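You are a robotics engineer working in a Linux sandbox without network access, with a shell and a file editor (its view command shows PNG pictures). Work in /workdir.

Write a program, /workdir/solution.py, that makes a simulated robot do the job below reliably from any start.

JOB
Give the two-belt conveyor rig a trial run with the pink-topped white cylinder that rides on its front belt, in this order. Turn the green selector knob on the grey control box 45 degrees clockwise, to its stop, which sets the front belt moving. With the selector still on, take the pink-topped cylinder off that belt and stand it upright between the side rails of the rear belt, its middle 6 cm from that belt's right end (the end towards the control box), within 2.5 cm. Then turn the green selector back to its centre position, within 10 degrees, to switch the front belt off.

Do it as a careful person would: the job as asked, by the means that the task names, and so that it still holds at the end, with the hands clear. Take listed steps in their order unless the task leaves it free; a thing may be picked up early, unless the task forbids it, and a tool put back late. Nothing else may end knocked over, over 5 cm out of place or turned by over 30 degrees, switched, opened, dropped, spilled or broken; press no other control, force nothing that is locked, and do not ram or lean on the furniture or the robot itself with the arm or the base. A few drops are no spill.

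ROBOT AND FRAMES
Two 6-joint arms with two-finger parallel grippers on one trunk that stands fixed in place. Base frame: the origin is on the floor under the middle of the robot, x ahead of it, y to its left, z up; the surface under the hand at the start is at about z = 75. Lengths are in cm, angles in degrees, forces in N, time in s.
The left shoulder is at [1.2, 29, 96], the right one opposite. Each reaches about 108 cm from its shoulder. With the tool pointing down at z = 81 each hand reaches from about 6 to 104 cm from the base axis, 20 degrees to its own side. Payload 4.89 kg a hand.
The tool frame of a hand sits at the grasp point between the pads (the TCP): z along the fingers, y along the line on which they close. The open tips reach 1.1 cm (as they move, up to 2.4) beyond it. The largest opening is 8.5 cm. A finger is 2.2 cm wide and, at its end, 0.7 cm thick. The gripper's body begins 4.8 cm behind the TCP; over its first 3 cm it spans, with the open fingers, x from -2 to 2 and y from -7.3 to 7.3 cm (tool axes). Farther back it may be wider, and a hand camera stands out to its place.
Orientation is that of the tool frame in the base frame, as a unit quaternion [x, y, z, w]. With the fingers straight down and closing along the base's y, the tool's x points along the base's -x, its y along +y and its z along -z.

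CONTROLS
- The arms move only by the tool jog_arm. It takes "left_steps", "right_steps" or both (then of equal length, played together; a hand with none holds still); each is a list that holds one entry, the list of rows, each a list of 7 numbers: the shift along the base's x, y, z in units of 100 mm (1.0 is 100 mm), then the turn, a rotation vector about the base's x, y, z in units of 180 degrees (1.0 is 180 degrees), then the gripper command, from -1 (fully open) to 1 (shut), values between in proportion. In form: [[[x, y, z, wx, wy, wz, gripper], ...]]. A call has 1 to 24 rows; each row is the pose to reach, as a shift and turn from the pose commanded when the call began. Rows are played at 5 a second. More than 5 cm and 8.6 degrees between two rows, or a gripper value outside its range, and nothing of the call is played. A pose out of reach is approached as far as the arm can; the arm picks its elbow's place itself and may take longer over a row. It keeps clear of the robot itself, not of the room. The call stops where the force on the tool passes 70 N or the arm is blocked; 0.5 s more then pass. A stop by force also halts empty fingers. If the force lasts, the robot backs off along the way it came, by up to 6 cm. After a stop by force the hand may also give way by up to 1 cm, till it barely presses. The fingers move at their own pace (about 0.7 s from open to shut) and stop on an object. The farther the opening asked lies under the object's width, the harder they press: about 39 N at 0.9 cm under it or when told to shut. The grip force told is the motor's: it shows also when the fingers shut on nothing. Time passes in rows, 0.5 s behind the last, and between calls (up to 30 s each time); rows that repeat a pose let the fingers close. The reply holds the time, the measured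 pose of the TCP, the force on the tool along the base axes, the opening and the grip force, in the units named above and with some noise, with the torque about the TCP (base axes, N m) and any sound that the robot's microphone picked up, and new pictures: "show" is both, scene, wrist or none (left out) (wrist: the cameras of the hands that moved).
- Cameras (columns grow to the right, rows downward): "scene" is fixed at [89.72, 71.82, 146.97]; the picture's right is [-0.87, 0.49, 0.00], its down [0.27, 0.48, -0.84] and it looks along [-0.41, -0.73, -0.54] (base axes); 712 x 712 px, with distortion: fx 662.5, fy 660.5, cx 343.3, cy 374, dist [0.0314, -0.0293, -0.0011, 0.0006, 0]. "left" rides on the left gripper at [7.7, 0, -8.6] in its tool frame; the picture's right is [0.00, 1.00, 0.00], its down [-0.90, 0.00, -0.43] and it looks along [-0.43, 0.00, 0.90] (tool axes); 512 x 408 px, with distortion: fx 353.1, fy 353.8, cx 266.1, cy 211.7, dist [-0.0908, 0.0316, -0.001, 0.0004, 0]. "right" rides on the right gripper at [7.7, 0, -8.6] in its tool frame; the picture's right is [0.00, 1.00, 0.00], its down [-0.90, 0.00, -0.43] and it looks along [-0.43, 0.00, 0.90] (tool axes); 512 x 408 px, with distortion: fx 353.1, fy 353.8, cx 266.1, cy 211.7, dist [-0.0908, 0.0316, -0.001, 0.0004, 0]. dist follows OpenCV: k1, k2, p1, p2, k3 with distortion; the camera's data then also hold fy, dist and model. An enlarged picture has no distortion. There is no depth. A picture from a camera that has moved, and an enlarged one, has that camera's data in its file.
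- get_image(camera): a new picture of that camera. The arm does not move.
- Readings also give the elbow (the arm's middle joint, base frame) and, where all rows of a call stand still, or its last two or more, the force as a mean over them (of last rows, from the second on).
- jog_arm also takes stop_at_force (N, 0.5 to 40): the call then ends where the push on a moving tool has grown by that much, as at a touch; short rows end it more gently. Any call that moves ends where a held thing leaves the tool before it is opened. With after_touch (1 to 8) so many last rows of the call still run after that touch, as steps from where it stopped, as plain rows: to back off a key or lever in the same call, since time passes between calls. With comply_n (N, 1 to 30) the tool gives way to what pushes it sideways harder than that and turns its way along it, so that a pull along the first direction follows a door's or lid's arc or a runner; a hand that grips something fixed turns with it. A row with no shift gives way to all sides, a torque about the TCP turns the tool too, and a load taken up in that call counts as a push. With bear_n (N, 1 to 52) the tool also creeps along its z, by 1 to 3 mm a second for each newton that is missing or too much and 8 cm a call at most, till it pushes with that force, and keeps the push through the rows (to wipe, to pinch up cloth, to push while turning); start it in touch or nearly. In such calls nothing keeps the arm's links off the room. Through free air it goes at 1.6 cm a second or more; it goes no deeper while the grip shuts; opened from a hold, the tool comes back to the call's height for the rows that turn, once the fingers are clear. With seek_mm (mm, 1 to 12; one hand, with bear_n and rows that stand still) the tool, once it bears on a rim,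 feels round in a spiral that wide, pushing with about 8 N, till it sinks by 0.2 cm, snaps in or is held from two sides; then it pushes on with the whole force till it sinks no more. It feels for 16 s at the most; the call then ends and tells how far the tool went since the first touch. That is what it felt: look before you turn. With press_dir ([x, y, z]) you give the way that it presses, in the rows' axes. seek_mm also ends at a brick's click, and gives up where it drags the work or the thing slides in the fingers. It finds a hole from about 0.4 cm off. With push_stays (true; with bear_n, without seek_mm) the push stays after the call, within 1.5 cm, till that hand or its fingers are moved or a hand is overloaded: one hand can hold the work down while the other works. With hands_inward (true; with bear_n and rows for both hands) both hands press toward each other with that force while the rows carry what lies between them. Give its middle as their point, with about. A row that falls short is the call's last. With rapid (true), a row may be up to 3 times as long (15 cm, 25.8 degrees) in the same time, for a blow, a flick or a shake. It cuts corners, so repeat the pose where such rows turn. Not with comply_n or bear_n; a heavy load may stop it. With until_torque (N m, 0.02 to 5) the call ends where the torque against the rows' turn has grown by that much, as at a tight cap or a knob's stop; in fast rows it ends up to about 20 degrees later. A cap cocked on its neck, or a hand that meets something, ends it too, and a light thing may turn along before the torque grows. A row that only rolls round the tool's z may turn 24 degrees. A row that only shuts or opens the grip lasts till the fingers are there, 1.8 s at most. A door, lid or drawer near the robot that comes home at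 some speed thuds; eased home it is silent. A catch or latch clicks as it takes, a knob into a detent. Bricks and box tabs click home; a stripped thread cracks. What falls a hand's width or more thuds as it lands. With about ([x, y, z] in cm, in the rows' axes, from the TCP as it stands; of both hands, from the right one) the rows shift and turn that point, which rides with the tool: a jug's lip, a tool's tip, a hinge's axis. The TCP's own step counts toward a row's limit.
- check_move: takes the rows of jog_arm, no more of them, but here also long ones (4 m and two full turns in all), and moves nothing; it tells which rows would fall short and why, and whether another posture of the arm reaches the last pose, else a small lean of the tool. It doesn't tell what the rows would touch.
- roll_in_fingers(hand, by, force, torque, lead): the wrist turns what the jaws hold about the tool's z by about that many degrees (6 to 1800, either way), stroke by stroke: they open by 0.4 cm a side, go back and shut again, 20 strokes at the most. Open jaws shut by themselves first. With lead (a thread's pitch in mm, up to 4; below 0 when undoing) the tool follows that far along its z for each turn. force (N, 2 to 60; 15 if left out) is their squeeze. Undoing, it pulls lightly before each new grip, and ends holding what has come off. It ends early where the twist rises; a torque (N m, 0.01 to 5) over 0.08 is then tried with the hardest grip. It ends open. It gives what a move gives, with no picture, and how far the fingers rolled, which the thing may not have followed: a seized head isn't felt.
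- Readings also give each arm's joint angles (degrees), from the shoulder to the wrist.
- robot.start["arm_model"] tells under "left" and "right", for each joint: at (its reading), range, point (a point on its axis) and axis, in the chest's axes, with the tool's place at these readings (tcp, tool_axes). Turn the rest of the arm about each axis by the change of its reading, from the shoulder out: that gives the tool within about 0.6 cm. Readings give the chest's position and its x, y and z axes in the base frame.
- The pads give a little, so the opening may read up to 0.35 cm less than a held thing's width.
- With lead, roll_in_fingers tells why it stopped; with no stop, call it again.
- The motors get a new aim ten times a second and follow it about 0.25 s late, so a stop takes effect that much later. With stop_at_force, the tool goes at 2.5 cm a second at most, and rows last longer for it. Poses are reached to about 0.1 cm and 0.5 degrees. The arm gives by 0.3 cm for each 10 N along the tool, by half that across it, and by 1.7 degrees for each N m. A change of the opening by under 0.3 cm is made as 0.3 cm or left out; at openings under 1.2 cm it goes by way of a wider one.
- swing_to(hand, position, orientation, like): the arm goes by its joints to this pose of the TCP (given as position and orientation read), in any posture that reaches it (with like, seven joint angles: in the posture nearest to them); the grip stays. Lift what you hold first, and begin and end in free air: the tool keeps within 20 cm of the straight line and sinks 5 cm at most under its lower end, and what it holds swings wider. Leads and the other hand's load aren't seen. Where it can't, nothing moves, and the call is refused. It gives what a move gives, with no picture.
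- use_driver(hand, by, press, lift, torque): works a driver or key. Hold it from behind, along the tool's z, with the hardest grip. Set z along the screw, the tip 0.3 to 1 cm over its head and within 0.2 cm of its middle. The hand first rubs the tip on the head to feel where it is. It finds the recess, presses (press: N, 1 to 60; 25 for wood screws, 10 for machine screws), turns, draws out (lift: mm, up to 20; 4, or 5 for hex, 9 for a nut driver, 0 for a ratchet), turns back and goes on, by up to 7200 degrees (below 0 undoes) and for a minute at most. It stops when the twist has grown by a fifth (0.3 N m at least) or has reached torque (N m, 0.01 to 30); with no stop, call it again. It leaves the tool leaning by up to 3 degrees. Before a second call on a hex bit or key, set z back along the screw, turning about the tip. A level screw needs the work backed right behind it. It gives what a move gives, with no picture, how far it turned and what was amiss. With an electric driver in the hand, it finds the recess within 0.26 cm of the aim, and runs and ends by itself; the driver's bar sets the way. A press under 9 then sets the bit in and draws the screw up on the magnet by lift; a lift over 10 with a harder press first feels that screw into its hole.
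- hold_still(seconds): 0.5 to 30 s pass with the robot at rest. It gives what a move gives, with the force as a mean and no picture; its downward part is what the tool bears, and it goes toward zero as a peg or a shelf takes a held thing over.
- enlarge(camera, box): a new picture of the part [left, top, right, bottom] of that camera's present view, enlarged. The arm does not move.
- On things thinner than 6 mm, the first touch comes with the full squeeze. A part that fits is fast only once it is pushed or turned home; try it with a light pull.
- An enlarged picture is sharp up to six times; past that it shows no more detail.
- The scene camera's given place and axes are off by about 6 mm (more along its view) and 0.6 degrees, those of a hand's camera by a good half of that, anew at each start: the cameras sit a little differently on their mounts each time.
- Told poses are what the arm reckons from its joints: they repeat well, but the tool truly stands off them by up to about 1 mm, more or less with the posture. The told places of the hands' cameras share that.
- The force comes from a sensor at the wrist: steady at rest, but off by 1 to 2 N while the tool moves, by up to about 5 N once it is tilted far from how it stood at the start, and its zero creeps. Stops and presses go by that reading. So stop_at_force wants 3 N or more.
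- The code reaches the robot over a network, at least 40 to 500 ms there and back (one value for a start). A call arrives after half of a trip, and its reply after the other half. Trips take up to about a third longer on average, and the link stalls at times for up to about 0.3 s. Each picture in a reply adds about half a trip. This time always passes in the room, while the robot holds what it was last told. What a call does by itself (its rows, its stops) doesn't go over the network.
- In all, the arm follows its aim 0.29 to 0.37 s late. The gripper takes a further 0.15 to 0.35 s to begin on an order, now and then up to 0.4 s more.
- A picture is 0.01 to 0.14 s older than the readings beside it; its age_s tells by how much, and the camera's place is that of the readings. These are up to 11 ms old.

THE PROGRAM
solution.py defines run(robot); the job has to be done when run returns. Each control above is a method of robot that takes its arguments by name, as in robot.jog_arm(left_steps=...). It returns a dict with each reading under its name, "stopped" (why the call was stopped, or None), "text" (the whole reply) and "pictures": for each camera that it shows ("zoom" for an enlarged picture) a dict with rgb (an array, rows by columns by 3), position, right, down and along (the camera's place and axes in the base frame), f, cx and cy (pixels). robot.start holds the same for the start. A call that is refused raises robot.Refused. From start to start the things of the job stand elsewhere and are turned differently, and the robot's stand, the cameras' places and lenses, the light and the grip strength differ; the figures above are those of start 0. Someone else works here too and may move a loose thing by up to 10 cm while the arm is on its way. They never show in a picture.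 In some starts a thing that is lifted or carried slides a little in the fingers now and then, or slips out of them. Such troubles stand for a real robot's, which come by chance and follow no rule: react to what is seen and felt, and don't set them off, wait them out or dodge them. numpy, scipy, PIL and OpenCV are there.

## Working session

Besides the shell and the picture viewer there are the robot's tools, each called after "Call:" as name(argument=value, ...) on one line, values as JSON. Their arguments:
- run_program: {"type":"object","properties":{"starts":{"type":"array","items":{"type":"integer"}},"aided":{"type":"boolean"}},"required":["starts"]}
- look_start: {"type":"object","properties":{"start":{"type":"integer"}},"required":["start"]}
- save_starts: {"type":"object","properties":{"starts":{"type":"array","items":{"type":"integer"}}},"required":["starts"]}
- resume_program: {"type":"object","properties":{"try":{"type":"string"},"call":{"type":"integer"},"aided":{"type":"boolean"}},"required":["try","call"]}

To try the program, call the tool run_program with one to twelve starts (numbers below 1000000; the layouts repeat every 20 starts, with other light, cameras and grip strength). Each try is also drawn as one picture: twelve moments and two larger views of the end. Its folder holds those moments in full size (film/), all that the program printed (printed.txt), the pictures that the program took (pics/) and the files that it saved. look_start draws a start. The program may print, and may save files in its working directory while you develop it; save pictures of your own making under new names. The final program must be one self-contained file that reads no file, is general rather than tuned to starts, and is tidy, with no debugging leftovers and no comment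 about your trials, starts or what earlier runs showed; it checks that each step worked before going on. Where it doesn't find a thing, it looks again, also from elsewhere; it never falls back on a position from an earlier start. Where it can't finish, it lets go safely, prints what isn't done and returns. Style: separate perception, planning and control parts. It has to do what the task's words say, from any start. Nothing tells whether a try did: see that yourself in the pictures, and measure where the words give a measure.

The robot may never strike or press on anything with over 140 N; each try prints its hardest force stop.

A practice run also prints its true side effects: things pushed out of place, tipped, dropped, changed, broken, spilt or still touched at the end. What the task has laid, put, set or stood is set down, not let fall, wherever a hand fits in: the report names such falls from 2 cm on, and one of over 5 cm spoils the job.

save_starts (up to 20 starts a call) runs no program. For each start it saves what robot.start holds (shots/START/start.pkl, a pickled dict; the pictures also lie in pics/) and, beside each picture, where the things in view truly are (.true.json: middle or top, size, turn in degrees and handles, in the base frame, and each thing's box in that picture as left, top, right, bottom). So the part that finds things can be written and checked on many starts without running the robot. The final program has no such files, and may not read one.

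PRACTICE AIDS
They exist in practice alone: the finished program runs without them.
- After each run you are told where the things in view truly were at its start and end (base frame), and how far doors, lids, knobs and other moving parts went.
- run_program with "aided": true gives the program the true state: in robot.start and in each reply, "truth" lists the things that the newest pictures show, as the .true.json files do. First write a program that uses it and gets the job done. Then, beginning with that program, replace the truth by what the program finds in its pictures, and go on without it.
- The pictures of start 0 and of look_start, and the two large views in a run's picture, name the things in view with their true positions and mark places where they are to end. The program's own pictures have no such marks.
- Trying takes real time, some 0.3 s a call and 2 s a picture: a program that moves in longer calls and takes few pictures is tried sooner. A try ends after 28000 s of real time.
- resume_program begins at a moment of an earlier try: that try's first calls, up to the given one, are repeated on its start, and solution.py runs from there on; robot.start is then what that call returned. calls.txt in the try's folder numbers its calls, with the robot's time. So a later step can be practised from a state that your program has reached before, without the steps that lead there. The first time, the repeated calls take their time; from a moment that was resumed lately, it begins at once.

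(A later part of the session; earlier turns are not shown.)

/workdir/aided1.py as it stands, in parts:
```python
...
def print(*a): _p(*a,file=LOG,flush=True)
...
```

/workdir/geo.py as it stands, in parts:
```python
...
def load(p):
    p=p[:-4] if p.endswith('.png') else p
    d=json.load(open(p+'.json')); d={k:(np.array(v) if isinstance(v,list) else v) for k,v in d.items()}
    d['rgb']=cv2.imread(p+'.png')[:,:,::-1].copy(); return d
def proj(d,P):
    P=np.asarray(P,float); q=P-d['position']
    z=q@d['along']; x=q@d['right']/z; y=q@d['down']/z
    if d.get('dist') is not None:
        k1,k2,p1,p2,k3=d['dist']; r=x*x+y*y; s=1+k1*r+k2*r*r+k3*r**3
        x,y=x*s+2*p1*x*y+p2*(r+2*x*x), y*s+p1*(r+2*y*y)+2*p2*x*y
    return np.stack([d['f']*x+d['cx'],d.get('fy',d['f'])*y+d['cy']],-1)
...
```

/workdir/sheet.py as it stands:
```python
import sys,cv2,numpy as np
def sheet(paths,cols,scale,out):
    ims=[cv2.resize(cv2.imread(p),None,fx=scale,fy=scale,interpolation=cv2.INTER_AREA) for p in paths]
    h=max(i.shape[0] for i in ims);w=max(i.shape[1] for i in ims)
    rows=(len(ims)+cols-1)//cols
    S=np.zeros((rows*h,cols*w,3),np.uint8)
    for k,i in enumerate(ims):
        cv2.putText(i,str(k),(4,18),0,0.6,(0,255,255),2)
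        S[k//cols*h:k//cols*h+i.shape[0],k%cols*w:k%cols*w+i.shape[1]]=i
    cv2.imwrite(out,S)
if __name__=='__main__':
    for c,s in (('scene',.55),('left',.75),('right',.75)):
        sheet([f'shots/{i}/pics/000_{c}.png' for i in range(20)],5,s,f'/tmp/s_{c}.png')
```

```bash
cd /workdir; cat > data.py <<'E'
import glob,re,json,numpy as np
from geo import load
def layout(n):
    T={}
    for c in ('scene','left','right'):
        for t in json.load(open(f'/workdir/shots/{n%20}/pics/000_{c}.true.json'))['things']: T[t['name']]=t
    return np.array(T['front belt selector']['centre']),np.array(T['rear belt right end']['top']),np.array(T['pink-topped cylinder']['centre'])
TAGS=['park','survey','knob0','knob+','knob-','check_on','after_on','belt','flip','goalview1','goalview2','hover','hover2','around','grip','lift','carry1','carry2','carry3','set','open','up','check_off','after_off']
def aided_runs():
    for d in sorted(glob.glob('/workdir/runs/00[56]_start*')):
        n=int(d.split('start')[1]); f=sorted(glob.glob(d+'/pics/*left.png')+glob.glob(d+'/pics/*right.png'))[2:]
        assert len(f)==len(TAGS),(d,len(f))
        yield n,dict(zip(TAGS,f))
E
python3 - <<'E'
from data import *; from geo import *
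import collections
S=collections.defaultdict(list)
for n,f in aided_runs():
    sel,goal,_=layout(n); cyl=np.array([sel[0]+10.35,sel[1]+23.8,90.2])
    def add(name,tags,P):
        for t in tags:
            d=load(f[t]); u,v=np.round(proj(d,P)).astype(int)
            if 2<u<510 and 2<v<405: S[name].append(d['rgb'][v-1:v+2,u-1:u+2].mean((0,1)))
    add('lime',['survey','knob0','knob+','knob-'],sel+[-.5,0,1.1]); add('pinkbar',['survey','knob0','knob+','knob-'],sel+[-.5,-6.6,1.1])
    add('panel',['knob0','knob+','knob-'],sel+[-.5,-3.2,-1.1]); add('jog',['knob0'],sel+[6.3,-11.3,-.4]);add('power',['knob0'],sel+[5.8,1.2,-.4])
    add('spot',['belt','flip','hover','hover2','around','grip'],cyl); add('spot_goal',['set','open','up'],goal+[0,0,7.3])
    add('redplate',['belt','goalview1','goalview2'],goal+[-3.3,0,1.8]); add('greenplate',['belt','goalview1','goalview2'],goal+[3.1,0,1.8])
    add('belt',['goalview1','goalview2'],goal+[1,3,0]);add('board',['goalview1','goalview2'],goal+[6,6,-7])
for k,v in S.items():
    v=np.array(v); h=cv2.cvtColor((v[None]/255).astype(np.float32),cv2.COLOR_RGB2HSV)[0]; H=np.where(h[:,0]>270,h[:,0]-360,h[:,0])
    p=lambda a:np.round(np.percentile(a,[0,5,50,95,100]),2).tolist()
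    print(k,len(v),'H',p(H.astype(float)),'S',p(h[:,1].astype(float)),'V',p(h[:,2].astype(float)))
from sheet import sheet
R=list(aided_runs())
sheet([f['belt'] for n,f in R[:10]]+[f['goalview2'] for n,f in R[:10]],5,.75,'/tmp/a.png')
E
```

```text
lime 56 H [82.13, 84.78, 90.81, 97.69, 100.27] S [0.31, 0.43, 0.53, 0.61, 0.65] V [0.47, 0.51, 0.78, 0.97, 1.0]
pinkbar 56 H [-43.49, -25.33, -15.08, -10.76, -9.28] S [0.09, 0.22, 0.5, 0.59, 0.61] V [0.42, 0.59, 0.88, 0.99, 1.0]
panel 42 H [-60.0, 176.82, 208.99, 224.28, 264.0] S [0.01, 0.01, 0.11, 0.2, 0.25] V [0.14, 0.15, 0.27, 0.45, 0.48]
jog 14 H [113.25, 114.31, 118.51, 123.99, 128.18] S [0.48, 0.49, 0.52, 0.55, 0.55] V [0.45, 0.45, 0.68, 0.83, 0.84]
power 14 H [-0.43, 0.28, 2.23, 4.09, 4.68] S [0.4, 0.41, 0.61, 0.66, 0.7] V [0.62, 0.64, 0.87, 0.98, 0.99]
spot 84 H [-11.6, -8.62, 2.74, 6.14, 6.98] S [0.24, 0.27, 0.32, 0.38, 0.41] V [0.23, 0.29, 0.52, 0.73, 0.8]
spot_goal 42 H [-19.56, -10.49, 2.68, 6.94, 8.15] S [0.17, 0.25, 0.32, 0.38, 0.39] V [0.25, 0.26, 0.38, 0.59, 0.6]
redplate 42 H [-24.72, -16.72, -12.02, -6.72, 220.8] S [0.12, 0.34, 0.52, 0.59, 0.61] V [0.18, 0.29, 0.61, 0.83, 0.9]
greenplate 42 H [58.27, 65.32, 89.38, 104.51, 218.43] S [0.09, 0.1, 0.28, 0.38, 0.39] V [0.35, 0.38, 0.65, 0.84, 0.91]
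belt 28 H [-81.82, -34.26, 218.85, 247.69, 258.18] S [0.02, 0.03, 0.06, 0.14, 0.18] V [0.19, 0.21, 0.27, 0.3, 0.31]
board 28 H [-74.4, -35.04, 46.24, 247.14, 261.6] S [0.01, 0.02, 0.06, 0.19, 0.32] V [0.34, 0.35, 0.49, 0.61, 0.68]
```

View /tmp/a.png

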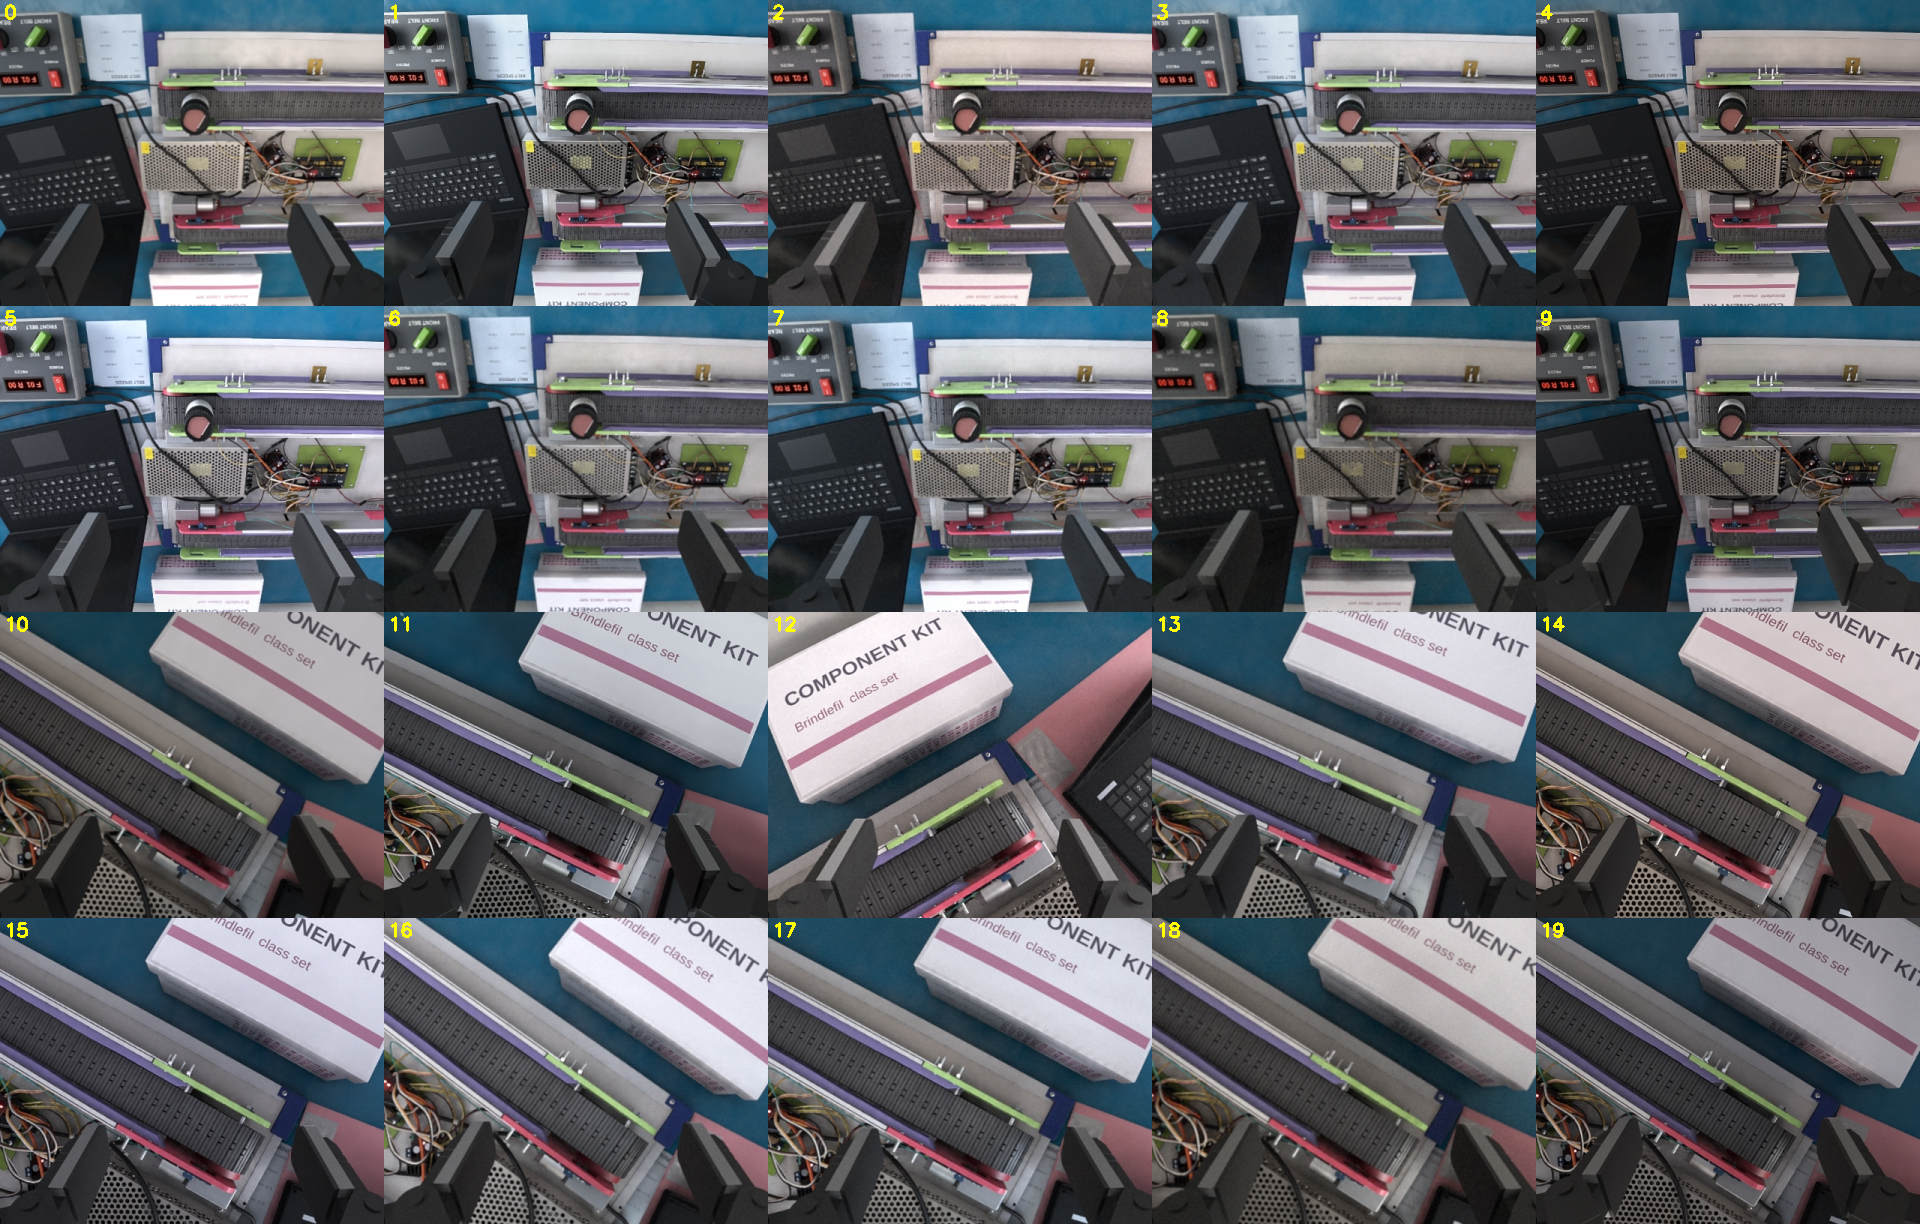

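```bash
cd /workdir; mkdir -p src; cat > src/1_head.py <<'E'
"""Trial run of the two-belt conveyor rig.

The green selector is turned on, the cylinder rides to the end of the front
belt, is carried over to the rear belt, and the selector is turned back.
Lengths are in cm, angles in degrees, forces in N, all in the base frame.
"""
from dataclasses import dataclass

import cv2
import numpy as np
from scipy.spatial.transform import Rotation

# Heights and sizes of the things of the job.
TABLE_Z = 75.0
KNOB_TOP_Z = TABLE_Z + 6.3
KNOB_LENGTH = 3.5
KNOB_WIDTH = 1.1
KNOB_SPACING = 6.6          # from the green selector to the pink one
BELT_Z = TABLE_Z + 7.9
RAIL_TOP_Z = TABLE_Z + 9.8
PLATE_LENGTH = 11.6         # the coloured plates that end the side rails
PLATE_SPAN = 7.0            # over the outer faces of a pair of them
BELT_OVERHANG = 0.9         # how far the belt stands out past them
CYLINDER_RADIUS = 2.0
CYLINDER_HEIGHT = 7.2
SPOT_RADIUS = 1.55          # the pink spot on its top

# What the job asks for.
SELECTOR_ON = -45.0         # clockwise, seen from above
GOAL_FROM_END = 6.0

UP = np.array([0.0, 0.0, 1.0])


class Trouble(Exception):
    """A step did not work, and trying it again did not help."""


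def direction(angle):
    """Horizontal unit vector at this angle from the base's x."""
    return np.array([np.cos(np.radians(angle)), np.sin(np.radians(angle)), 0.0])


def bearing(vector):
    return float(np.degrees(np.arctan2(vector[1], vector[0])))


def wrap(angle, period=360.0):
    return (angle + period / 2) % period - period / 2


def at_height(point, z):
    return np.array([point[0], point[1], z], float)


def flat_distance(a, b):
    return float(np.hypot(a[0] - b[0], a[1] - b[1]))


E
cat > src/2_perception.py <<'E'
# --------------------------------------------------------------------------
# Perception
# --------------------------------------------------------------------------

# Colours as (hue from, hue to, least saturation, greatest saturation).
LIME = (65, 112, 0.17, 1.0)
CRIMSON = (-45, -2, 0.25, 1.0)
SALMON = (-25, 18, 0.15, 0.50)


def colour_mask(hsv, colour):
    first, last, palest, deepest = colour
    hue = wrap(hsv[..., 0] - (first + last) / 2)
    return ((np.abs(hue) <= (last - first) / 2) & (hsv[..., 2] > 0.11)
            & (hsv[..., 1] >= palest) & (hsv[..., 1] <= deepest))


def patches(mask, least):
    """The connected parts of a mask with at least so many cells, as masks."""
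    mask = cv2.morphologyEx(mask.astype(np.uint8), cv2.MORPH_OPEN, np.ones((2, 2), np.uint8),
                            anchor=(0, 0)) if False else mask.astype(np.uint8)
    count, labels, stats, _ = cv2.connectedComponentsWithStats(mask, connectivity=4)
    return [labels == k for k in range(1, count) if stats[k, cv2.CC_STAT_AREA] >= least]


class View:
    """A picture together with the camera that took it."""

    def __init__(self, picture):
        self.rgb = cv2.GaussianBlur(np.asarray(picture["rgb"], np.float32) / 255, (0, 0), 0.7)
        self.origin = np.asarray(picture["position"], float)
        self.axes = np.array([picture["right"], picture["down"], picture["along"]], float)
        self.focal = np.array([picture["f"], picture.get("fy", picture["f"])], float)
        self.centre = np.array([picture["cx"], picture["cy"]], float)
        self.dist = np.asarray(picture.get("dist", np.zeros(5)), float)

    def project(self, points):
        """Pixels of these points; what lies far outside the view gets (-1, -1)."""
        local = (np.asarray(points, float) - self.origin) @ self.axes.T
        depth = np.maximum(local[..., 2], 1e-6)
        x, y = local[..., 0] / depth, local[..., 1] / depth
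        k1, k2, p1, p2, k3 = self.dist
        r2 = x * x + y * y
        gain = 1 + r2 * (k1 + r2 * (k2 + r2 * k3))
        bent = np.stack([x * gain + 2 * p1 * x * y + p2 * (r2 + 2 * x * x),
                         y * gain + 2 * p2 * x * y + p1 * (r2 + 2 * y * y)], -1)
        return np.where((r2 < 1.6)[..., None], bent * self.focal + self.centre, -1.0)

    def sample(self, points):
        """Hue, saturation and value at a grid of points; black outside the picture."""
        pixels = self.project(points).astype(np.float32)
        rgb = cv2.remap(self.rgb, pixels[..., 0], pixels[..., 1], cv2.INTER_LINEAR)
        return cv2.cvtColor(rgb, cv2.COLOR_RGB2HSV)

    def aim(self, z):
        """Where the line of sight meets this height."""
        return self.origin + self.axes[2] * (z - self.origin[2]) / min(self.axes[2][2], -0.3)


class Chart:
    """A square of one horizontal plane, as a view shows it."""

    def __init__(self, view, middle, reach, cell):
        steps = np.arange(-reach, reach, cell)
        x, y = np.meshgrid(steps, steps, indexing="ij")
        self.points = np.asarray(middle, float) + np.stack([x, y, np.zeros_like(x)], -1)
        self.hsv = view.sample(self.points)
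        self.cell = cell

    def blobs(self, colour, least_area):
        """The patches of this colour, each as its points, the largest first."""
        found = patches(colour_mask(self.hsv, colour), least_area / self.cell ** 2)
        return sorted((self.points[patch] for patch in found), key=len, reverse=True)

    def area(self, blob):
        return len(blob) * self.cell ** 2


def long_axis(points):
    """Bearing of the direction in which these points spread most."""
    return wrap(bearing(np.linalg.eigh(np.cov(points[:, :2].T))[1][:, 1]), 180)


def extent(points, axis):
    """How far the points reach along an axis, either way."""
    return np.percentile(points @ axis, [0.5, 99.5])


def ring(view, middle, radii):
    """Hue, saturation and value on horizontal circles round a point."""
    spokes = np.array([direction(angle) for angle in range(0, 360, 10)])
    return view.sample(middle + np.asarray(radii)[:, None, None] * spokes)


@dataclass
class Selector:
    top: np.ndarray         # middle of the top of its bar
    heading: float          # bearing of the bar in its centre position


def spot_selector(view):
    """The green bar that stands beside the pink one on the dark panel, roughly."""
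    chart = Chart(view, view.aim(KNOB_TOP_Z), 48, 0.16)

    def bars(colour):
        found = []
        for blob in chart.blobs(colour, 1.5):
            length = np.ptp(extent(blob, direction(long_axis(blob))))
            if chart.area(blob) < 11 and 0.7 < length / KNOB_LENGTH < 1.6:
                found.append(blob.mean(0))
        return found

    best, least = None, 1.0
    pinks = bars(CRIMSON)
    for green in bars(LIME):
        around = np.median(ring(view, green, [2.6, 3.0])[..., 2])
        if around > 0.75 * np.median(ring(view, green, [0.2])[..., 2]):
            continue
        for pink in pinks:
            misfit = abs(flat_distance(green, pink) - KNOB_SPACING)
            if misfit < least:
                best, least = Selector(green, wrap(bearing(green - pink) - 90)), misfit
    return best


def measure_bar(view, near):
    """Middle and bearing of the green bar in a close view from one of its sides.

    The side that faces the camera shows too, so the far edge is what counts.
    """
    chart = Chart(view, at_height(near, KNOB_TOP_Z), 4.0, 0.03)
    for blob in chart.blobs(LIME, 2.0):
        angle = long_axis(blob)
        along, across = direction(angle), direction(angle + 90)
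        if across @ (blob.mean(0) - view.origin) < 0:
            across = -across
        ends = extent(blob, along)
        if abs(np.ptp(ends) - KNOB_LENGTH) < 0.7 and chart.area(blob) < 10:
            middle = along * ends.mean() + across * (extent(blob, across)[1] - KNOB_WIDTH / 2)
            return at_height(middle, KNOB_TOP_Z), angle
    return None


@dataclass
class Spot:
    middle: np.ndarray
    radius: float


def find_spot(view, z, near=None, reach=48.0):
    """The pink spot in its black rim, taken to lie level at this height."""
    middle = view.aim(z) if near is None else at_height(near, z)
    chart = Chart(view, middle, reach, max(0.03, reach / 400))
    best = None
    for blob in chart.blobs(SALMON, 1.5):
        (x, y), radius = cv2.minEnclosingCircle(blob[:, :2].astype(np.float32))
        spot = Spot(np.array([x, y, z]), radius)
        if not 0.55 < radius / SPOT_RADIUS < 1.4 or chart.area(blob) < 0.6 * np.pi * radius ** 2:
            continue
        inside = np.median(ring(view, spot.middle, [0.3 * radius, 0.5 * radius])[..., 2])
        rim = ring(view, spot.middle, [1.15 * radius])[..., 2]
        if np.mean(rim < 0.62 * inside) < 0.75:
            continue
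        if best is None or abs(radius - SPOT_RADIUS) < abs(best.radius - SPOT_RADIUS):
            best = spot
    return best


@dataclass
class BeltEnd:
    middle: np.ndarray      # middle of the belt's end, at the height of its top run
    heading: float          # bearing across the belt, away from the robot

    def goal(self):
        return self.middle + GOAL_FROM_END * direction(self.heading + 90)


def spot_rear_end(view, selector):
    """The rear belt's right end, roughly: a green plate just behind a red one.

    The front belt has such a pair only at its far, left end, so of all pairs
    the one that lies least to the left of the control box is taken.
    """
    ahead, left = direction(selector.heading), direction(selector.heading + 90)
    chart = Chart(view, view.aim(RAIL_TOP_Z), 48, 0.16)
    reds = chart.blobs(CRIMSON, 3.0)
    ends = []
    for green in chart.blobs(LIME, 3.0):
        far_edge = extent(green, ahead)[1]
        right, other = extent(green[green @ ahead > far_edge - 1.0], left)
        if abs(other - right - PLATE_LENGTH) > 2.5:
            continue
        for red in reds:
            beside = red[(red @ left > right) & (red @ left < other)]
            if (chart.area(beside) > 3.0 and np.ptp(beside @ left) > 0.6 * PLATE_LENGTH
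                    and abs(far_edge - extent(beside, ahead)[1] - PLATE_SPAN) < 2.0):
                middle = ahead * (far_edge - PLATE_SPAN / 2) + left * (right - BELT_OVERHANG)
                ends.append(BeltEnd(at_height(middle, BELT_Z), selector.heading))
    ends = [end for end in ends if 0 < (end.middle - selector.top) @ left < 45]
    return min(ends, key=lambda end: end.middle @ left, default=None)


def measure_rear_end(view, rough):
    """The rear belt's right end from the outer edges of its plates, seen from above."""
    chart = Chart(view, at_height(rough.goal(), RAIL_TOP_Z), 10.0, 0.04)
    ahead = direction(rough.heading)

    def plate(colour, side):
        expected = rough.middle @ ahead + side * PLATE_SPAN / 2
        parts = [blob[np.abs(blob @ ahead - expected) < 2.0] for blob in chart.blobs(colour, 1.0)]
        part = max(parts, key=len, default=[])
        return part if chart.area(part) > 2.5 else None

    green, red = plate(LIME, 1), plate(CRIMSON, -1)
    if green is None or red is None:
        return None
    heading = rough.heading + wrap(long_axis(green) + 90 - rough.heading, 180)
    ahead, left = direction(heading), direction(heading + 90)
    near_edge, far_edge = extent(red, ahead)[0], extent(green, ahead)[1]
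    right, other = extent(green, left)
    if (abs(far_edge - near_edge - PLATE_SPAN) > 0.8 or abs(other - right - PLATE_LENGTH) > 1.5
            or abs(heading - rough.heading) > 12):
        return None
    middle = ahead * (near_edge + far_edge) / 2 + left * (right - BELT_OVERHANG)
    return BeltEnd(at_height(middle, BELT_Z), heading)


E
python3 - <<'E'
import re
s=open('src/2_perception.py').read()
a=s.index('    mask = cv2.morphologyEx'); b=s.index('    count, labels')
s=s[:a]+s[b:].replace('connectedComponentsWithStats(mask,','connectedComponentsWithStats(mask.astype(np.uint8),',1)
open('src/2_perception.py','w').write(s)
E
cat > evalp.py <<'E'
import time,sys
exec(open('src/1_head.py').read()+open('src/2_perception.py').read())
from data import *
r=lambda a:np.round(a,2).tolist()
t=time.time()
for n,f in aided_runs():
    sel,goal,_=layout(n); cyl=np.array([sel[0]+10.35,sel[1]+23.8,90.1]); V=lambda k:View(load(f[k]))
    o=[f'{n:2d}']
    for k in ('survey','knob0'):
        s=spot_selector(V(k)); o.append(s and (r((s.top-sel)[:2]),round(s.heading,1)))
    m=[measure_bar(V(k),sel) for k in ('knob+','knob-','check_on','check_off')]
    o.append(('bar',r(((m[0][0]+m[1][0])/2-sel)[:2]),r((m[0][0]-m[1][0])[:2]),[round(x[1],1) for x in m]) if None not in m else m)
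    print(*o); o=['    spot']
    for k in ('belt','flip','hover','hover2','around','grip'):
        s=find_spot(V(k),90.1) if k in('belt','flip') else find_spot(V(k),90.1,cyl,12); o.append(s and r([*(s.middle-cyl)[:2],s.radius]))
    s=find_spot(V('up'),90.1,goal,12); o.append(s and r([*(s.middle-goal)[:2],s.radius]))
    print(*o); o=['    rear']
    S=spot_selector(V('knob0'))
    for k in ('belt','flip'):
        e=spot_rear_end(V(k),S); o.append(e and r((e.goal()-goal)[:2]))
    for k in ('goalview1','goalview2','up'):
        e=measure_rear_end(V(k),BeltEnd(goal+[.5,-6,0],2.)); o.append(e and (r((e.goal()-goal)[:2]),round(e.heading,1)))
    print(*o)
print(time.time()-t)
E
python3 evalp.py | sed 's/, /,/g; s/np.float64//g'
```

```text
 0 ([-0.02,-0.28],-0.2) ([-0.13,-0.25],-0.2) ('bar',[0.07,0.04],[0.53,0.08],[-0.8,1.3,-46.2,-0.7])
    spot [0.2,-0.27,1.68] [-0.2,0.18,1.64] [-0.16,0.15,1.63] [-0.17,0.17,1.61] [-0.22,0.14,1.61] [-0.16,0.13,1.6] [-0.15,0.18,1.6]
    rear [0.18,-0.29] [-0.32,0.33] ([-0.41,0.32],-1.6) ([-0.41,0.18],-0.1) ([-0.41,0.14],-0.0)
16 ([-0.49,-0.1],-3.3) ([-0.06,-0.25],-1.9) ('bar',[0.06,0.14],[0.46,-0.01],[-0.7,0.3,-46.6,-1.0])
    spot [0.27,-0.28,1.61] [-0.12,0.26,1.56] [-0.02,0.31,1.54] [-0.0,0.26,1.49] [0.03,0.27,1.44] [0.04,0.28,1.43] [0.09,0.34,1.51]
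    rear [-0.24,-0.17] [-0.9,0.39] ([-0.36,0.5],-1.9) ([-0.2,0.49],-0.6) ([-0.23,0.4],-0.4)
19 ([-0.58,0.12],-1.0) ([-0.37,0.11],-1.6) ('bar',[0.02,0.03],[-0.27,-0.17],[0.3,0.3,-45.9,-0.8])
    spot None [-0.11,0.04,1.63] [-0.06,0.08,1.61] [-0.09,0.06,1.57] [-0.09,0.11,1.54] [-0.08,0.09,1.53] [-0.08,0.06,1.55]
    rear [-0.22,0.33] [-0.45,0.1] ([-0.53,0.18],-1.5) ([-0.29,0.14],-0.8) None
 8 ([-0.15,0.27],-1.3) ([-0.09,0.06],-1.0) ('bar',[0.11,0.04],[-0.0,0.02],[-0.9,1.2,-47.2,-1.6])
    spot [0.27,0.03,1.65] [0.01,-0.05,1.6] [0.0,-0.07,1.59] [0.02,-0.01,1.58] [-0.01,-0.03,1.58] [0.02,-0.0,1.58] [0.04,-0.04,1.59]
    rear [0.29,0.09] None ([-0.21,0.07],-2.2) ([-0.24,0.01],-0.6) ([-0.25,-0.04],-0.5)
 1 ([-0.15,-0.17],-0.1) ([-0.23,-0.18],0.4) ('bar',[0.03,0.07],[0.28,0.12],[-0.0,1.1,-45.9,-0.1])
    spot [0.03,-0.16,1.66] [-0.19,0.11,1.63] [-0.17,0.11,1.6] [-0.19,0.07,1.57] [-0.22,0.02,1.59] [-0.19,-0.0,1.59] [-0.12,0.12,1.59]
    rear [0.02,-0.04] [-0.33,0.25] ([-0.38,0.26],-1.6) ([-0.45,0.1],-0.0) ([-0.41,0.09],0.1)
10 ([-0.24,0.31],-1.2) ([-0.11,0.2],-1.3) ('bar',[-0.04,0.16],[-0.11,0.22],[-1.4,0.5,-46.6,-1.1])
    spot [0.11,0.2,1.6] [-0.18,-0.02,1.58] [-0.2,-0.03,1.59] [-0.21,-0.06,1.56] [-0.25,-0.07,1.54] [-0.27,-0.08,1.54] [-0.13,-0.08,1.54]
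    rear [-0.17,0.23] [-0.27,0.05] ([-0.37,0.19],-1.9) ([-0.34,0.08],-0.4) ([-0.38,0.08],-0.4)
11 ([-0.52,0.14],-1.0) ([-0.4,0.06],-0.6) ('bar',[-0.04,-0.1],[-0.3,-0.02],[-1.7,1.3,-47.4,-1.7])
    spot [-0.04,0.17,1.66] [0.1,-0.19,1.59] [0.09,-0.23,1.6] [0.05,-0.23,1.58] [-0.01,-0.3,1.56] [-0.03,-0.22,1.56] [0.13,-0.06,1.58]
    rear [-0.69,0.04] [0.03,-0.28] ([-0.19,-0.06],-2.2) ([-0.23,-0.15],-0.6) ([-0.24,-0.12],-0.5)
 2 ([0.03,0.19],-1.4) ([0.03,0.17],-0.4) ('bar',[-0.04,0.15],[-0.27,0.55],[-1.0,2.0,-47.0,-1.2])
    spot [0.36,0.13,1.65] [-0.22,-0.2,1.58] [-0.21,-0.22,1.57] [-0.17,-0.26,1.55] [-0.17,-0.31,1.52] [-0.14,-0.28,1.52] [-0.13,-0.25,1.56]
    rear [-0.07,0.26] [-0.71,0.09] ([-0.48,0.09],-1.1) ([-0.42,-0.03],0.1) ([-0.42,-0.04],0.2)
 3 ([-0.34,0.16],-1.3) ([-0.29,0.22],-1.2) ('bar',[-0.01,0.07],[-0.45,0.14],[-1.2,0.3,-47.1,-1.6])
    spot [-0.0,0.17,1.71] [0.01,-0.12,1.68] [0.01,-0.18,1.65] [-0.01,-0.24,1.63] [-0.06,-0.33,1.62] [-0.12,-0.22,1.62] [-0.02,-0.14,1.6]
    rear [0.31,-0.14] [0.33,-0.3] ([-0.12,-0.13],-2.6) ([-0.17,-0.22],-0.8) ([-0.19,-0.23],-0.7)
 4 ([-0.34,-0.42],-0.8) ([-0.24,-0.33],0.4) ('bar',[0.05,0.04],[0.6,-0.12],[-0.7,1.2,-45.9,-0.6])
    spot [0.09,-0.33,1.6] [-0.14,0.38,1.54] [-0.07,0.35,1.53] [-0.05,0.33,1.49] [-0.02,0.34,1.46] [-0.04,0.35,1.46] [0.06,0.4,1.5]
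    rear [-0.34,-0.28] [-0.78,0.5] ([-0.34,0.63],-1.9) ([-0.22,0.51],-0.3) ([-0.25,0.55],-0.2)
 5 ([-0.02,-0.28],-0.2) ([-0.04,-0.16],-1.2) ('bar',[0.11,0.03],[0.29,0.26],[-1.3,1.2,-46.7,-0.6])
    spot None [0.15,-0.09,1.54] [0.14,-0.05,1.52] [0.12,-0.06,1.5] [0.1,-0.09,1.47] [0.19,-0.02,1.46] [0.19,0.02,1.5]
    rear [0.13,-0.22] [-0.41,-0.18] ([-0.27,0.09],-2.1) ([-0.16,0.01],-0.6) ([-0.14,0.02],-0.4)
 6 ([-0.38,-0.29],-1.3) ([-0.3,-0.25],-0.4) ('bar',[0.01,0.12],[0.55,0.08],[-0.6,0.6,-46.1,-0.5])
    spot [0.03,-0.23,1.6] [-0.29,0.3,1.58] [-0.25,0.26,1.58] [-0.23,0.21,1.57] [-0.29,0.16,1.56] [-0.3,0.18,1.57] [-0.17,0.3,1.56]
    rear [-0.13,-0.33] [-0.38,0.37] ([-0.38,0.44],-1.9) ([-0.42,0.32],-0.4) ([-0.39,0.31],-0.3)
 7 ([0.11,-0.29],-0.5) ([0.05,-0.38],-0.4) ('bar',[0.11,-0.01],[0.72,0.64],[-0.1,1.3,-45.9,-0.8])
    spot [0.47,-0.36,1.71] [-0.41,-0.02,1.68] [-0.42,0.01,1.66] [-0.49,0.05,1.65] [-0.54,0.0,1.63] [-0.55,0.06,1.63] [-0.34,0.1,1.65]
    rear [0.82,-0.27] [-0.06,0.0] ([-0.45,0.1],-1.5) ([-0.53,-0.02],-0.0) ([-0.53,-0.07],0.1)
 9 ([0.3,0.26],-1.3) ([0.2,0.13],-0.3) ('bar',[-0.04,-0.04],[-0.38,0.82],[-1.9,2.3,-46.9,-1.7])
    spot [0.54,0.18,1.52] [-0.31,-0.58,1.49] [-0.3,-0.55,1.52] [-0.31,-0.55,1.52] [-0.37,-0.57,1.54] [-0.32,-0.52,1.54] [-0.5,-0.57,1.54]
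    rear [0.16,0.3] [-0.64,-0.39] ([-0.62,-0.33],-1.0) ([-0.65,-0.38],-0.1) ([-0.61,-0.4],-0.0)
19.694711685180664
```

```bash
cd /workdir && ls && cat src/1_head.py && cat src/2_perception.py
```

```text
aided1.py
data.py
evalp.py
explore1.py
explore2.py
explore3.py
geo.py
lib_dev.py
pics
runs
sheet.py
shots
solution.py
src
start0
"""Trial run of the two-belt conveyor rig.

The green selector is turned on, the cylinder rides to the end of the front
belt, is carried over to the rear belt, and the selector is turned back.
Lengths are in cm, angles in degrees, forces in N, all in the base frame.
"""
from dataclasses import dataclass

import cv2
import numpy as np
from scipy.spatial.transform import Rotation

# Heights and sizes of the things of the job.
TABLE_Z = 75.0
KNOB_TOP_Z = TABLE_Z + 6.3
KNOB_LENGTH = 3.5
KNOB_WIDTH = 1.1
KNOB_SPACING = 6.6          # from the green selector to the pink one
BELT_Z = TABLE_Z + 7.9
RAIL_TOP_Z = TABLE_Z + 9.8
PLATE_LENGTH = 11.6         # the coloured plates that end the side rails
PLATE_SPAN = 7.0            # over the outer faces of a pair of them
BELT_OVERHANG = 0.9         # how far the belt stands out past them
CYLINDER_RADIUS = 2.0
CYLINDER_HEIGHT = 7.2
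SPOT_RADIUS = 1.55          # the pink spot on its top

# What the job asks for.
SELECTOR_ON = -45.0         # clockwise, seen from above
GOAL_FROM_END = 6.0

UP = np.array([0.0, 0.0, 1.0])


class Trouble(Exception):
    """A step did not work, and trying it again did not help."""


def direction(angle):
    """Horizontal unit vector at this angle from the base's x."""
    return np.array([np.cos(np.radians(angle)), np.sin(np.radians(angle)), 0.0])


def bearing(vector):
    return float(np.degrees(np.arctan2(vector[1], vector[0])))


def wrap(angle, period=360.0):
    return (angle + period / 2) % period - period / 2


def at_height(point, z):
    return np.array([point[0], point[1], z], float)


def flat_distance(a, b):
    return float(np.hypot(a[0] - b[0], a[1] - b[1]))


# --------------------------------------------------------------------------
# Perception
# --------------------------------------------------------------------------

# Colours as (hue from, hue to, least saturation, greatest saturation).
LIME = (65, 112, 0.17, 1.0)
CRIMSON = (-45, -2, 0.25, 1.0)
SALMON = (-25, 18, 0.15, 0.50)


def colour_mask(hsv, colour):
    first, last, palest, deepest = colour
    hue = wrap(hsv[..., 0] - (first + last) / 2)
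    return ((np.abs(hue) <= (last - first) / 2) & (hsv[..., 2] > 0.11)
            & (hsv[..., 1] >= palest) & (hsv[..., 1] <= deepest))


def patches(mask, least):
    """The connected parts of a mask with at least so many cells, as masks."""
    count, labels, stats, _ = cv2.connectedComponentsWithStats(mask.astype(np.uint8), connectivity=4)
    return [labels == k for k in range(1, count) if stats[k, cv2.CC_STAT_AREA] >= least]


class View:
    """A picture together with the camera that took it."""

    def __init__(self, picture):
        self.rgb = cv2.GaussianBlur(np.asarray(picture["rgb"], np.float32) / 255, (0, 0), 0.7)
        self.origin = np.asarray(picture["position"], float)
        self.axes = np.array([picture["right"], picture["down"], picture["along"]], float)
        self.focal = np.array([picture["f"], picture.get("fy", picture["f"])], float)
        self.centre = np.array([picture["cx"], picture["cy"]], float)
        self.dist = np.asarray(picture.get("dist", np.zeros(5)), float)

    def project(self, points):
        """Pixels of these points; what lies far outside the view gets (-1, -1)."""
        local = (np.asarray(points, float) - self.origin) @ self.axes.T
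        depth = np.maximum(local[..., 2], 1e-6)
        x, y = local[..., 0] / depth, local[..., 1] / depth
        k1, k2, p1, p2, k3 = self.dist
        r2 = x * x + y * y
        gain = 1 + r2 * (k1 + r2 * (k2 + r2 * k3))
        bent = np.stack([x * gain + 2 * p1 * x * y + p2 * (r2 + 2 * x * x),
                         y * gain + 2 * p2 * x * y + p1 * (r2 + 2 * y * y)], -1)
        return np.where((r2 < 1.6)[..., None], bent * self.focal + self.centre, -1.0)

    def sample(self, points):
        """Hue, saturation and value at a grid of points; black outside the picture."""
        pixels = self.project(points).astype(np.float32)
        rgb = cv2.remap(self.rgb, pixels[..., 0], pixels[..., 1], cv2.INTER_LINEAR)
        return cv2.cvtColor(rgb, cv2.COLOR_RGB2HSV)

    def aim(self, z):
        """Where the line of sight meets this height."""
        return self.origin + self.axes[2] * (z - self.origin[2]) / min(self.axes[2][2], -0.3)


class Chart:
    """A square of one horizontal plane, as a view shows it."""

    def __init__(self, view, middle, reach, cell):
        steps = np.arange(-reach, reach, cell)
        x, y = np.meshgrid(steps, steps, indexing="ij")
        self.points = np.asarray(middle, float) + np.stack([x, y, np.zeros_like(x)], -1)
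        self.hsv = view.sample(self.points)
        self.cell = cell

    def blobs(self, colour, least_area):
        """The patches of this colour, each as its points, the largest first."""
        found = patches(colour_mask(self.hsv, colour), least_area / self.cell ** 2)
        return sorted((self.points[patch] for patch in found), key=len, reverse=True)

    def area(self, blob):
        return len(blob) * self.cell ** 2


def long_axis(points):
    """Bearing of the direction in which these points spread most."""
    return wrap(bearing(np.linalg.eigh(np.cov(points[:, :2].T))[1][:, 1]), 180)


def extent(points, axis):
    """How far the points reach along an axis, either way."""
    return np.percentile(points @ axis, [0.5, 99.5])


def ring(view, middle, radii):
    """Hue, saturation and value on horizontal circles round a point."""
    spokes = np.array([direction(angle) for angle in range(0, 360, 10)])
    return view.sample(middle + np.asarray(radii)[:, None, None] * spokes)


@dataclass
class Selector:
    top: np.ndarray         # middle of the top of its bar
    heading: float          # bearing of the bar in its centre position


def spot_selector(view):
    """The green bar that stands beside the pink one on the dark panel, roughly."""
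    chart = Chart(view, view.aim(KNOB_TOP_Z), 48, 0.16)

    def bars(colour):
        found = []
        for blob in chart.blobs(colour, 1.5):
            length = np.ptp(extent(blob, direction(long_axis(blob))))
            if chart.area(blob) < 11 and 0.7 < length / KNOB_LENGTH < 1.6:
                found.append(blob.mean(0))
        return found

    best, least = None, 1.0
    pinks = bars(CRIMSON)
    for green in bars(LIME):
        around = np.median(ring(view, green, [2.6, 3.0])[..., 2])
        if around > 0.75 * np.median(ring(view, green, [0.2])[..., 2]):
            continue
        for pink in pinks:
            misfit = abs(flat_distance(green, pink) - KNOB_SPACING)
            if misfit < least:
                best, least = Selector(green, wrap(bearing(green - pink) - 90)), misfit
    return best


def measure_bar(view, near):
    """Middle and bearing of the green bar in a close view from one of its sides.

    The side that faces the camera shows too, so the far edge is what counts.
    """
    chart = Chart(view, at_height(near, KNOB_TOP_Z), 4.0, 0.03)
    for blob in chart.blobs(LIME, 2.0):
        angle = long_axis(blob)
        along, across = direction(angle), direction(angle + 90)
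        if across @ (blob.mean(0) - view.origin) < 0:
            across = -across
        ends = extent(blob, along)
        if abs(np.ptp(ends) - KNOB_LENGTH) < 0.7 and chart.area(blob) < 10:
            middle = along * ends.mean() + across * (extent(blob, across)[1] - KNOB_WIDTH / 2)
            return at_height(middle, KNOB_TOP_Z), angle
    return None


@dataclass
class Spot:
    middle: np.ndarray
    radius: float


def find_spot(view, z, near=None, reach=48.0):
    """The pink spot in its black rim, taken to lie level at this height."""
    middle = view.aim(z) if near is None else at_height(near, z)
    chart = Chart(view, middle, reach, max(0.03, reach / 400))
    best = None
    for blob in chart.blobs(SALMON, 1.5):
        (x, y), radius = cv2.minEnclosingCircle(blob[:, :2].astype(np.float32))
        spot = Spot(np.array([x, y, z]), radius)
        if not 0.55 < radius / SPOT_RADIUS < 1.4 or chart.area(blob) < 0.6 * np.pi * radius ** 2:
            continue
        inside = np.median(ring(view, spot.middle, [0.3 * radius, 0.5 * radius])[..., 2])
        rim = ring(view, spot.middle, [1.15 * radius])[..., 2]
        if np.mean(rim < 0.62 * inside) < 0.75:
            continue
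        if best is None or abs(radius - SPOT_RADIUS) < abs(best.radius - SPOT_RADIUS):
            best = spot
    return best


@dataclass
class BeltEnd:
    middle: np.ndarray      # middle of the belt's end, at the height of its top run
    heading: float          # bearing across the belt, away from the robot

    def goal(self):
        return self.middle + GOAL_FROM_END * direction(self.heading + 90)


def spot_rear_end(view, selector):
    """The rear belt's right end, roughly: a green plate just behind a red one.

    The front belt has such a pair only at its far, left end, so of all pairs
    the one that lies least to the left of the control box is taken.
    """
    ahead, left = direction(selector.heading), direction(selector.heading + 90)
    chart = Chart(view, view.aim(RAIL_TOP_Z), 48, 0.16)
    reds = chart.blobs(CRIMSON, 3.0)
    ends = []
    for green in chart.blobs(LIME, 3.0):
        far_edge = extent(green, ahead)[1]
        right, other = extent(green[green @ ahead > far_edge - 1.0], left)
        if abs(other - right - PLATE_LENGTH) > 2.5:
            continue
        for red in reds:
            beside = red[(red @ left > right) & (red @ left < other)]
            if (chart.area(beside) > 3.0 and np.ptp(beside @ left) > 0.6 * PLATE_LENGTH
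                    and abs(far_edge - extent(beside, ahead)[1] - PLATE_SPAN) < 2.0):
                middle = ahead * (far_edge - PLATE_SPAN / 2) + left * (right - BELT_OVERHANG)
                ends.append(BeltEnd(at_height(middle, BELT_Z), selector.heading))
    ends = [end for end in ends if 0 < (end.middle - selector.top) @ left < 45]
    return min(ends, key=lambda end: end.middle @ left, default=None)


def measure_rear_end(view, rough):
    """The rear belt's right end from the outer edges of its plates, seen from above."""
    chart = Chart(view, at_height(rough.goal(), RAIL_TOP_Z), 10.0, 0.04)
    ahead = direction(rough.heading)

    def plate(colour, side):
        expected = rough.middle @ ahead + side * PLATE_SPAN / 2
        parts = [blob[np.abs(blob @ ahead - expected) < 2.0] for blob in chart.blobs(colour, 1.0)]
        part = max(parts, key=len, default=[])
        return part if chart.area(part) > 2.5 else None

    green, red = plate(LIME, 1), plate(CRIMSON, -1)
    if green is None or red is None:
        return None
    heading = rough.heading + wrap(long_axis(green) + 90 - rough.heading, 180)
    ahead, left = direction(heading), direction(heading + 90)
    near_edge, far_edge = extent(red, ahead)[0], extent(green, ahead)[1]
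    right, other = extent(green, left)
    if (abs(far_edge - near_edge - PLATE_SPAN) > 0.8 or abs(other - right - PLATE_LENGTH) > 1.5
            or abs(heading - rough.heading) > 12):
        return None
    middle = ahead * (near_edge + far_edge) / 2 + left * (right - BELT_OVERHANG)
    return BeltEnd(at_height(middle, BELT_Z), heading)
```

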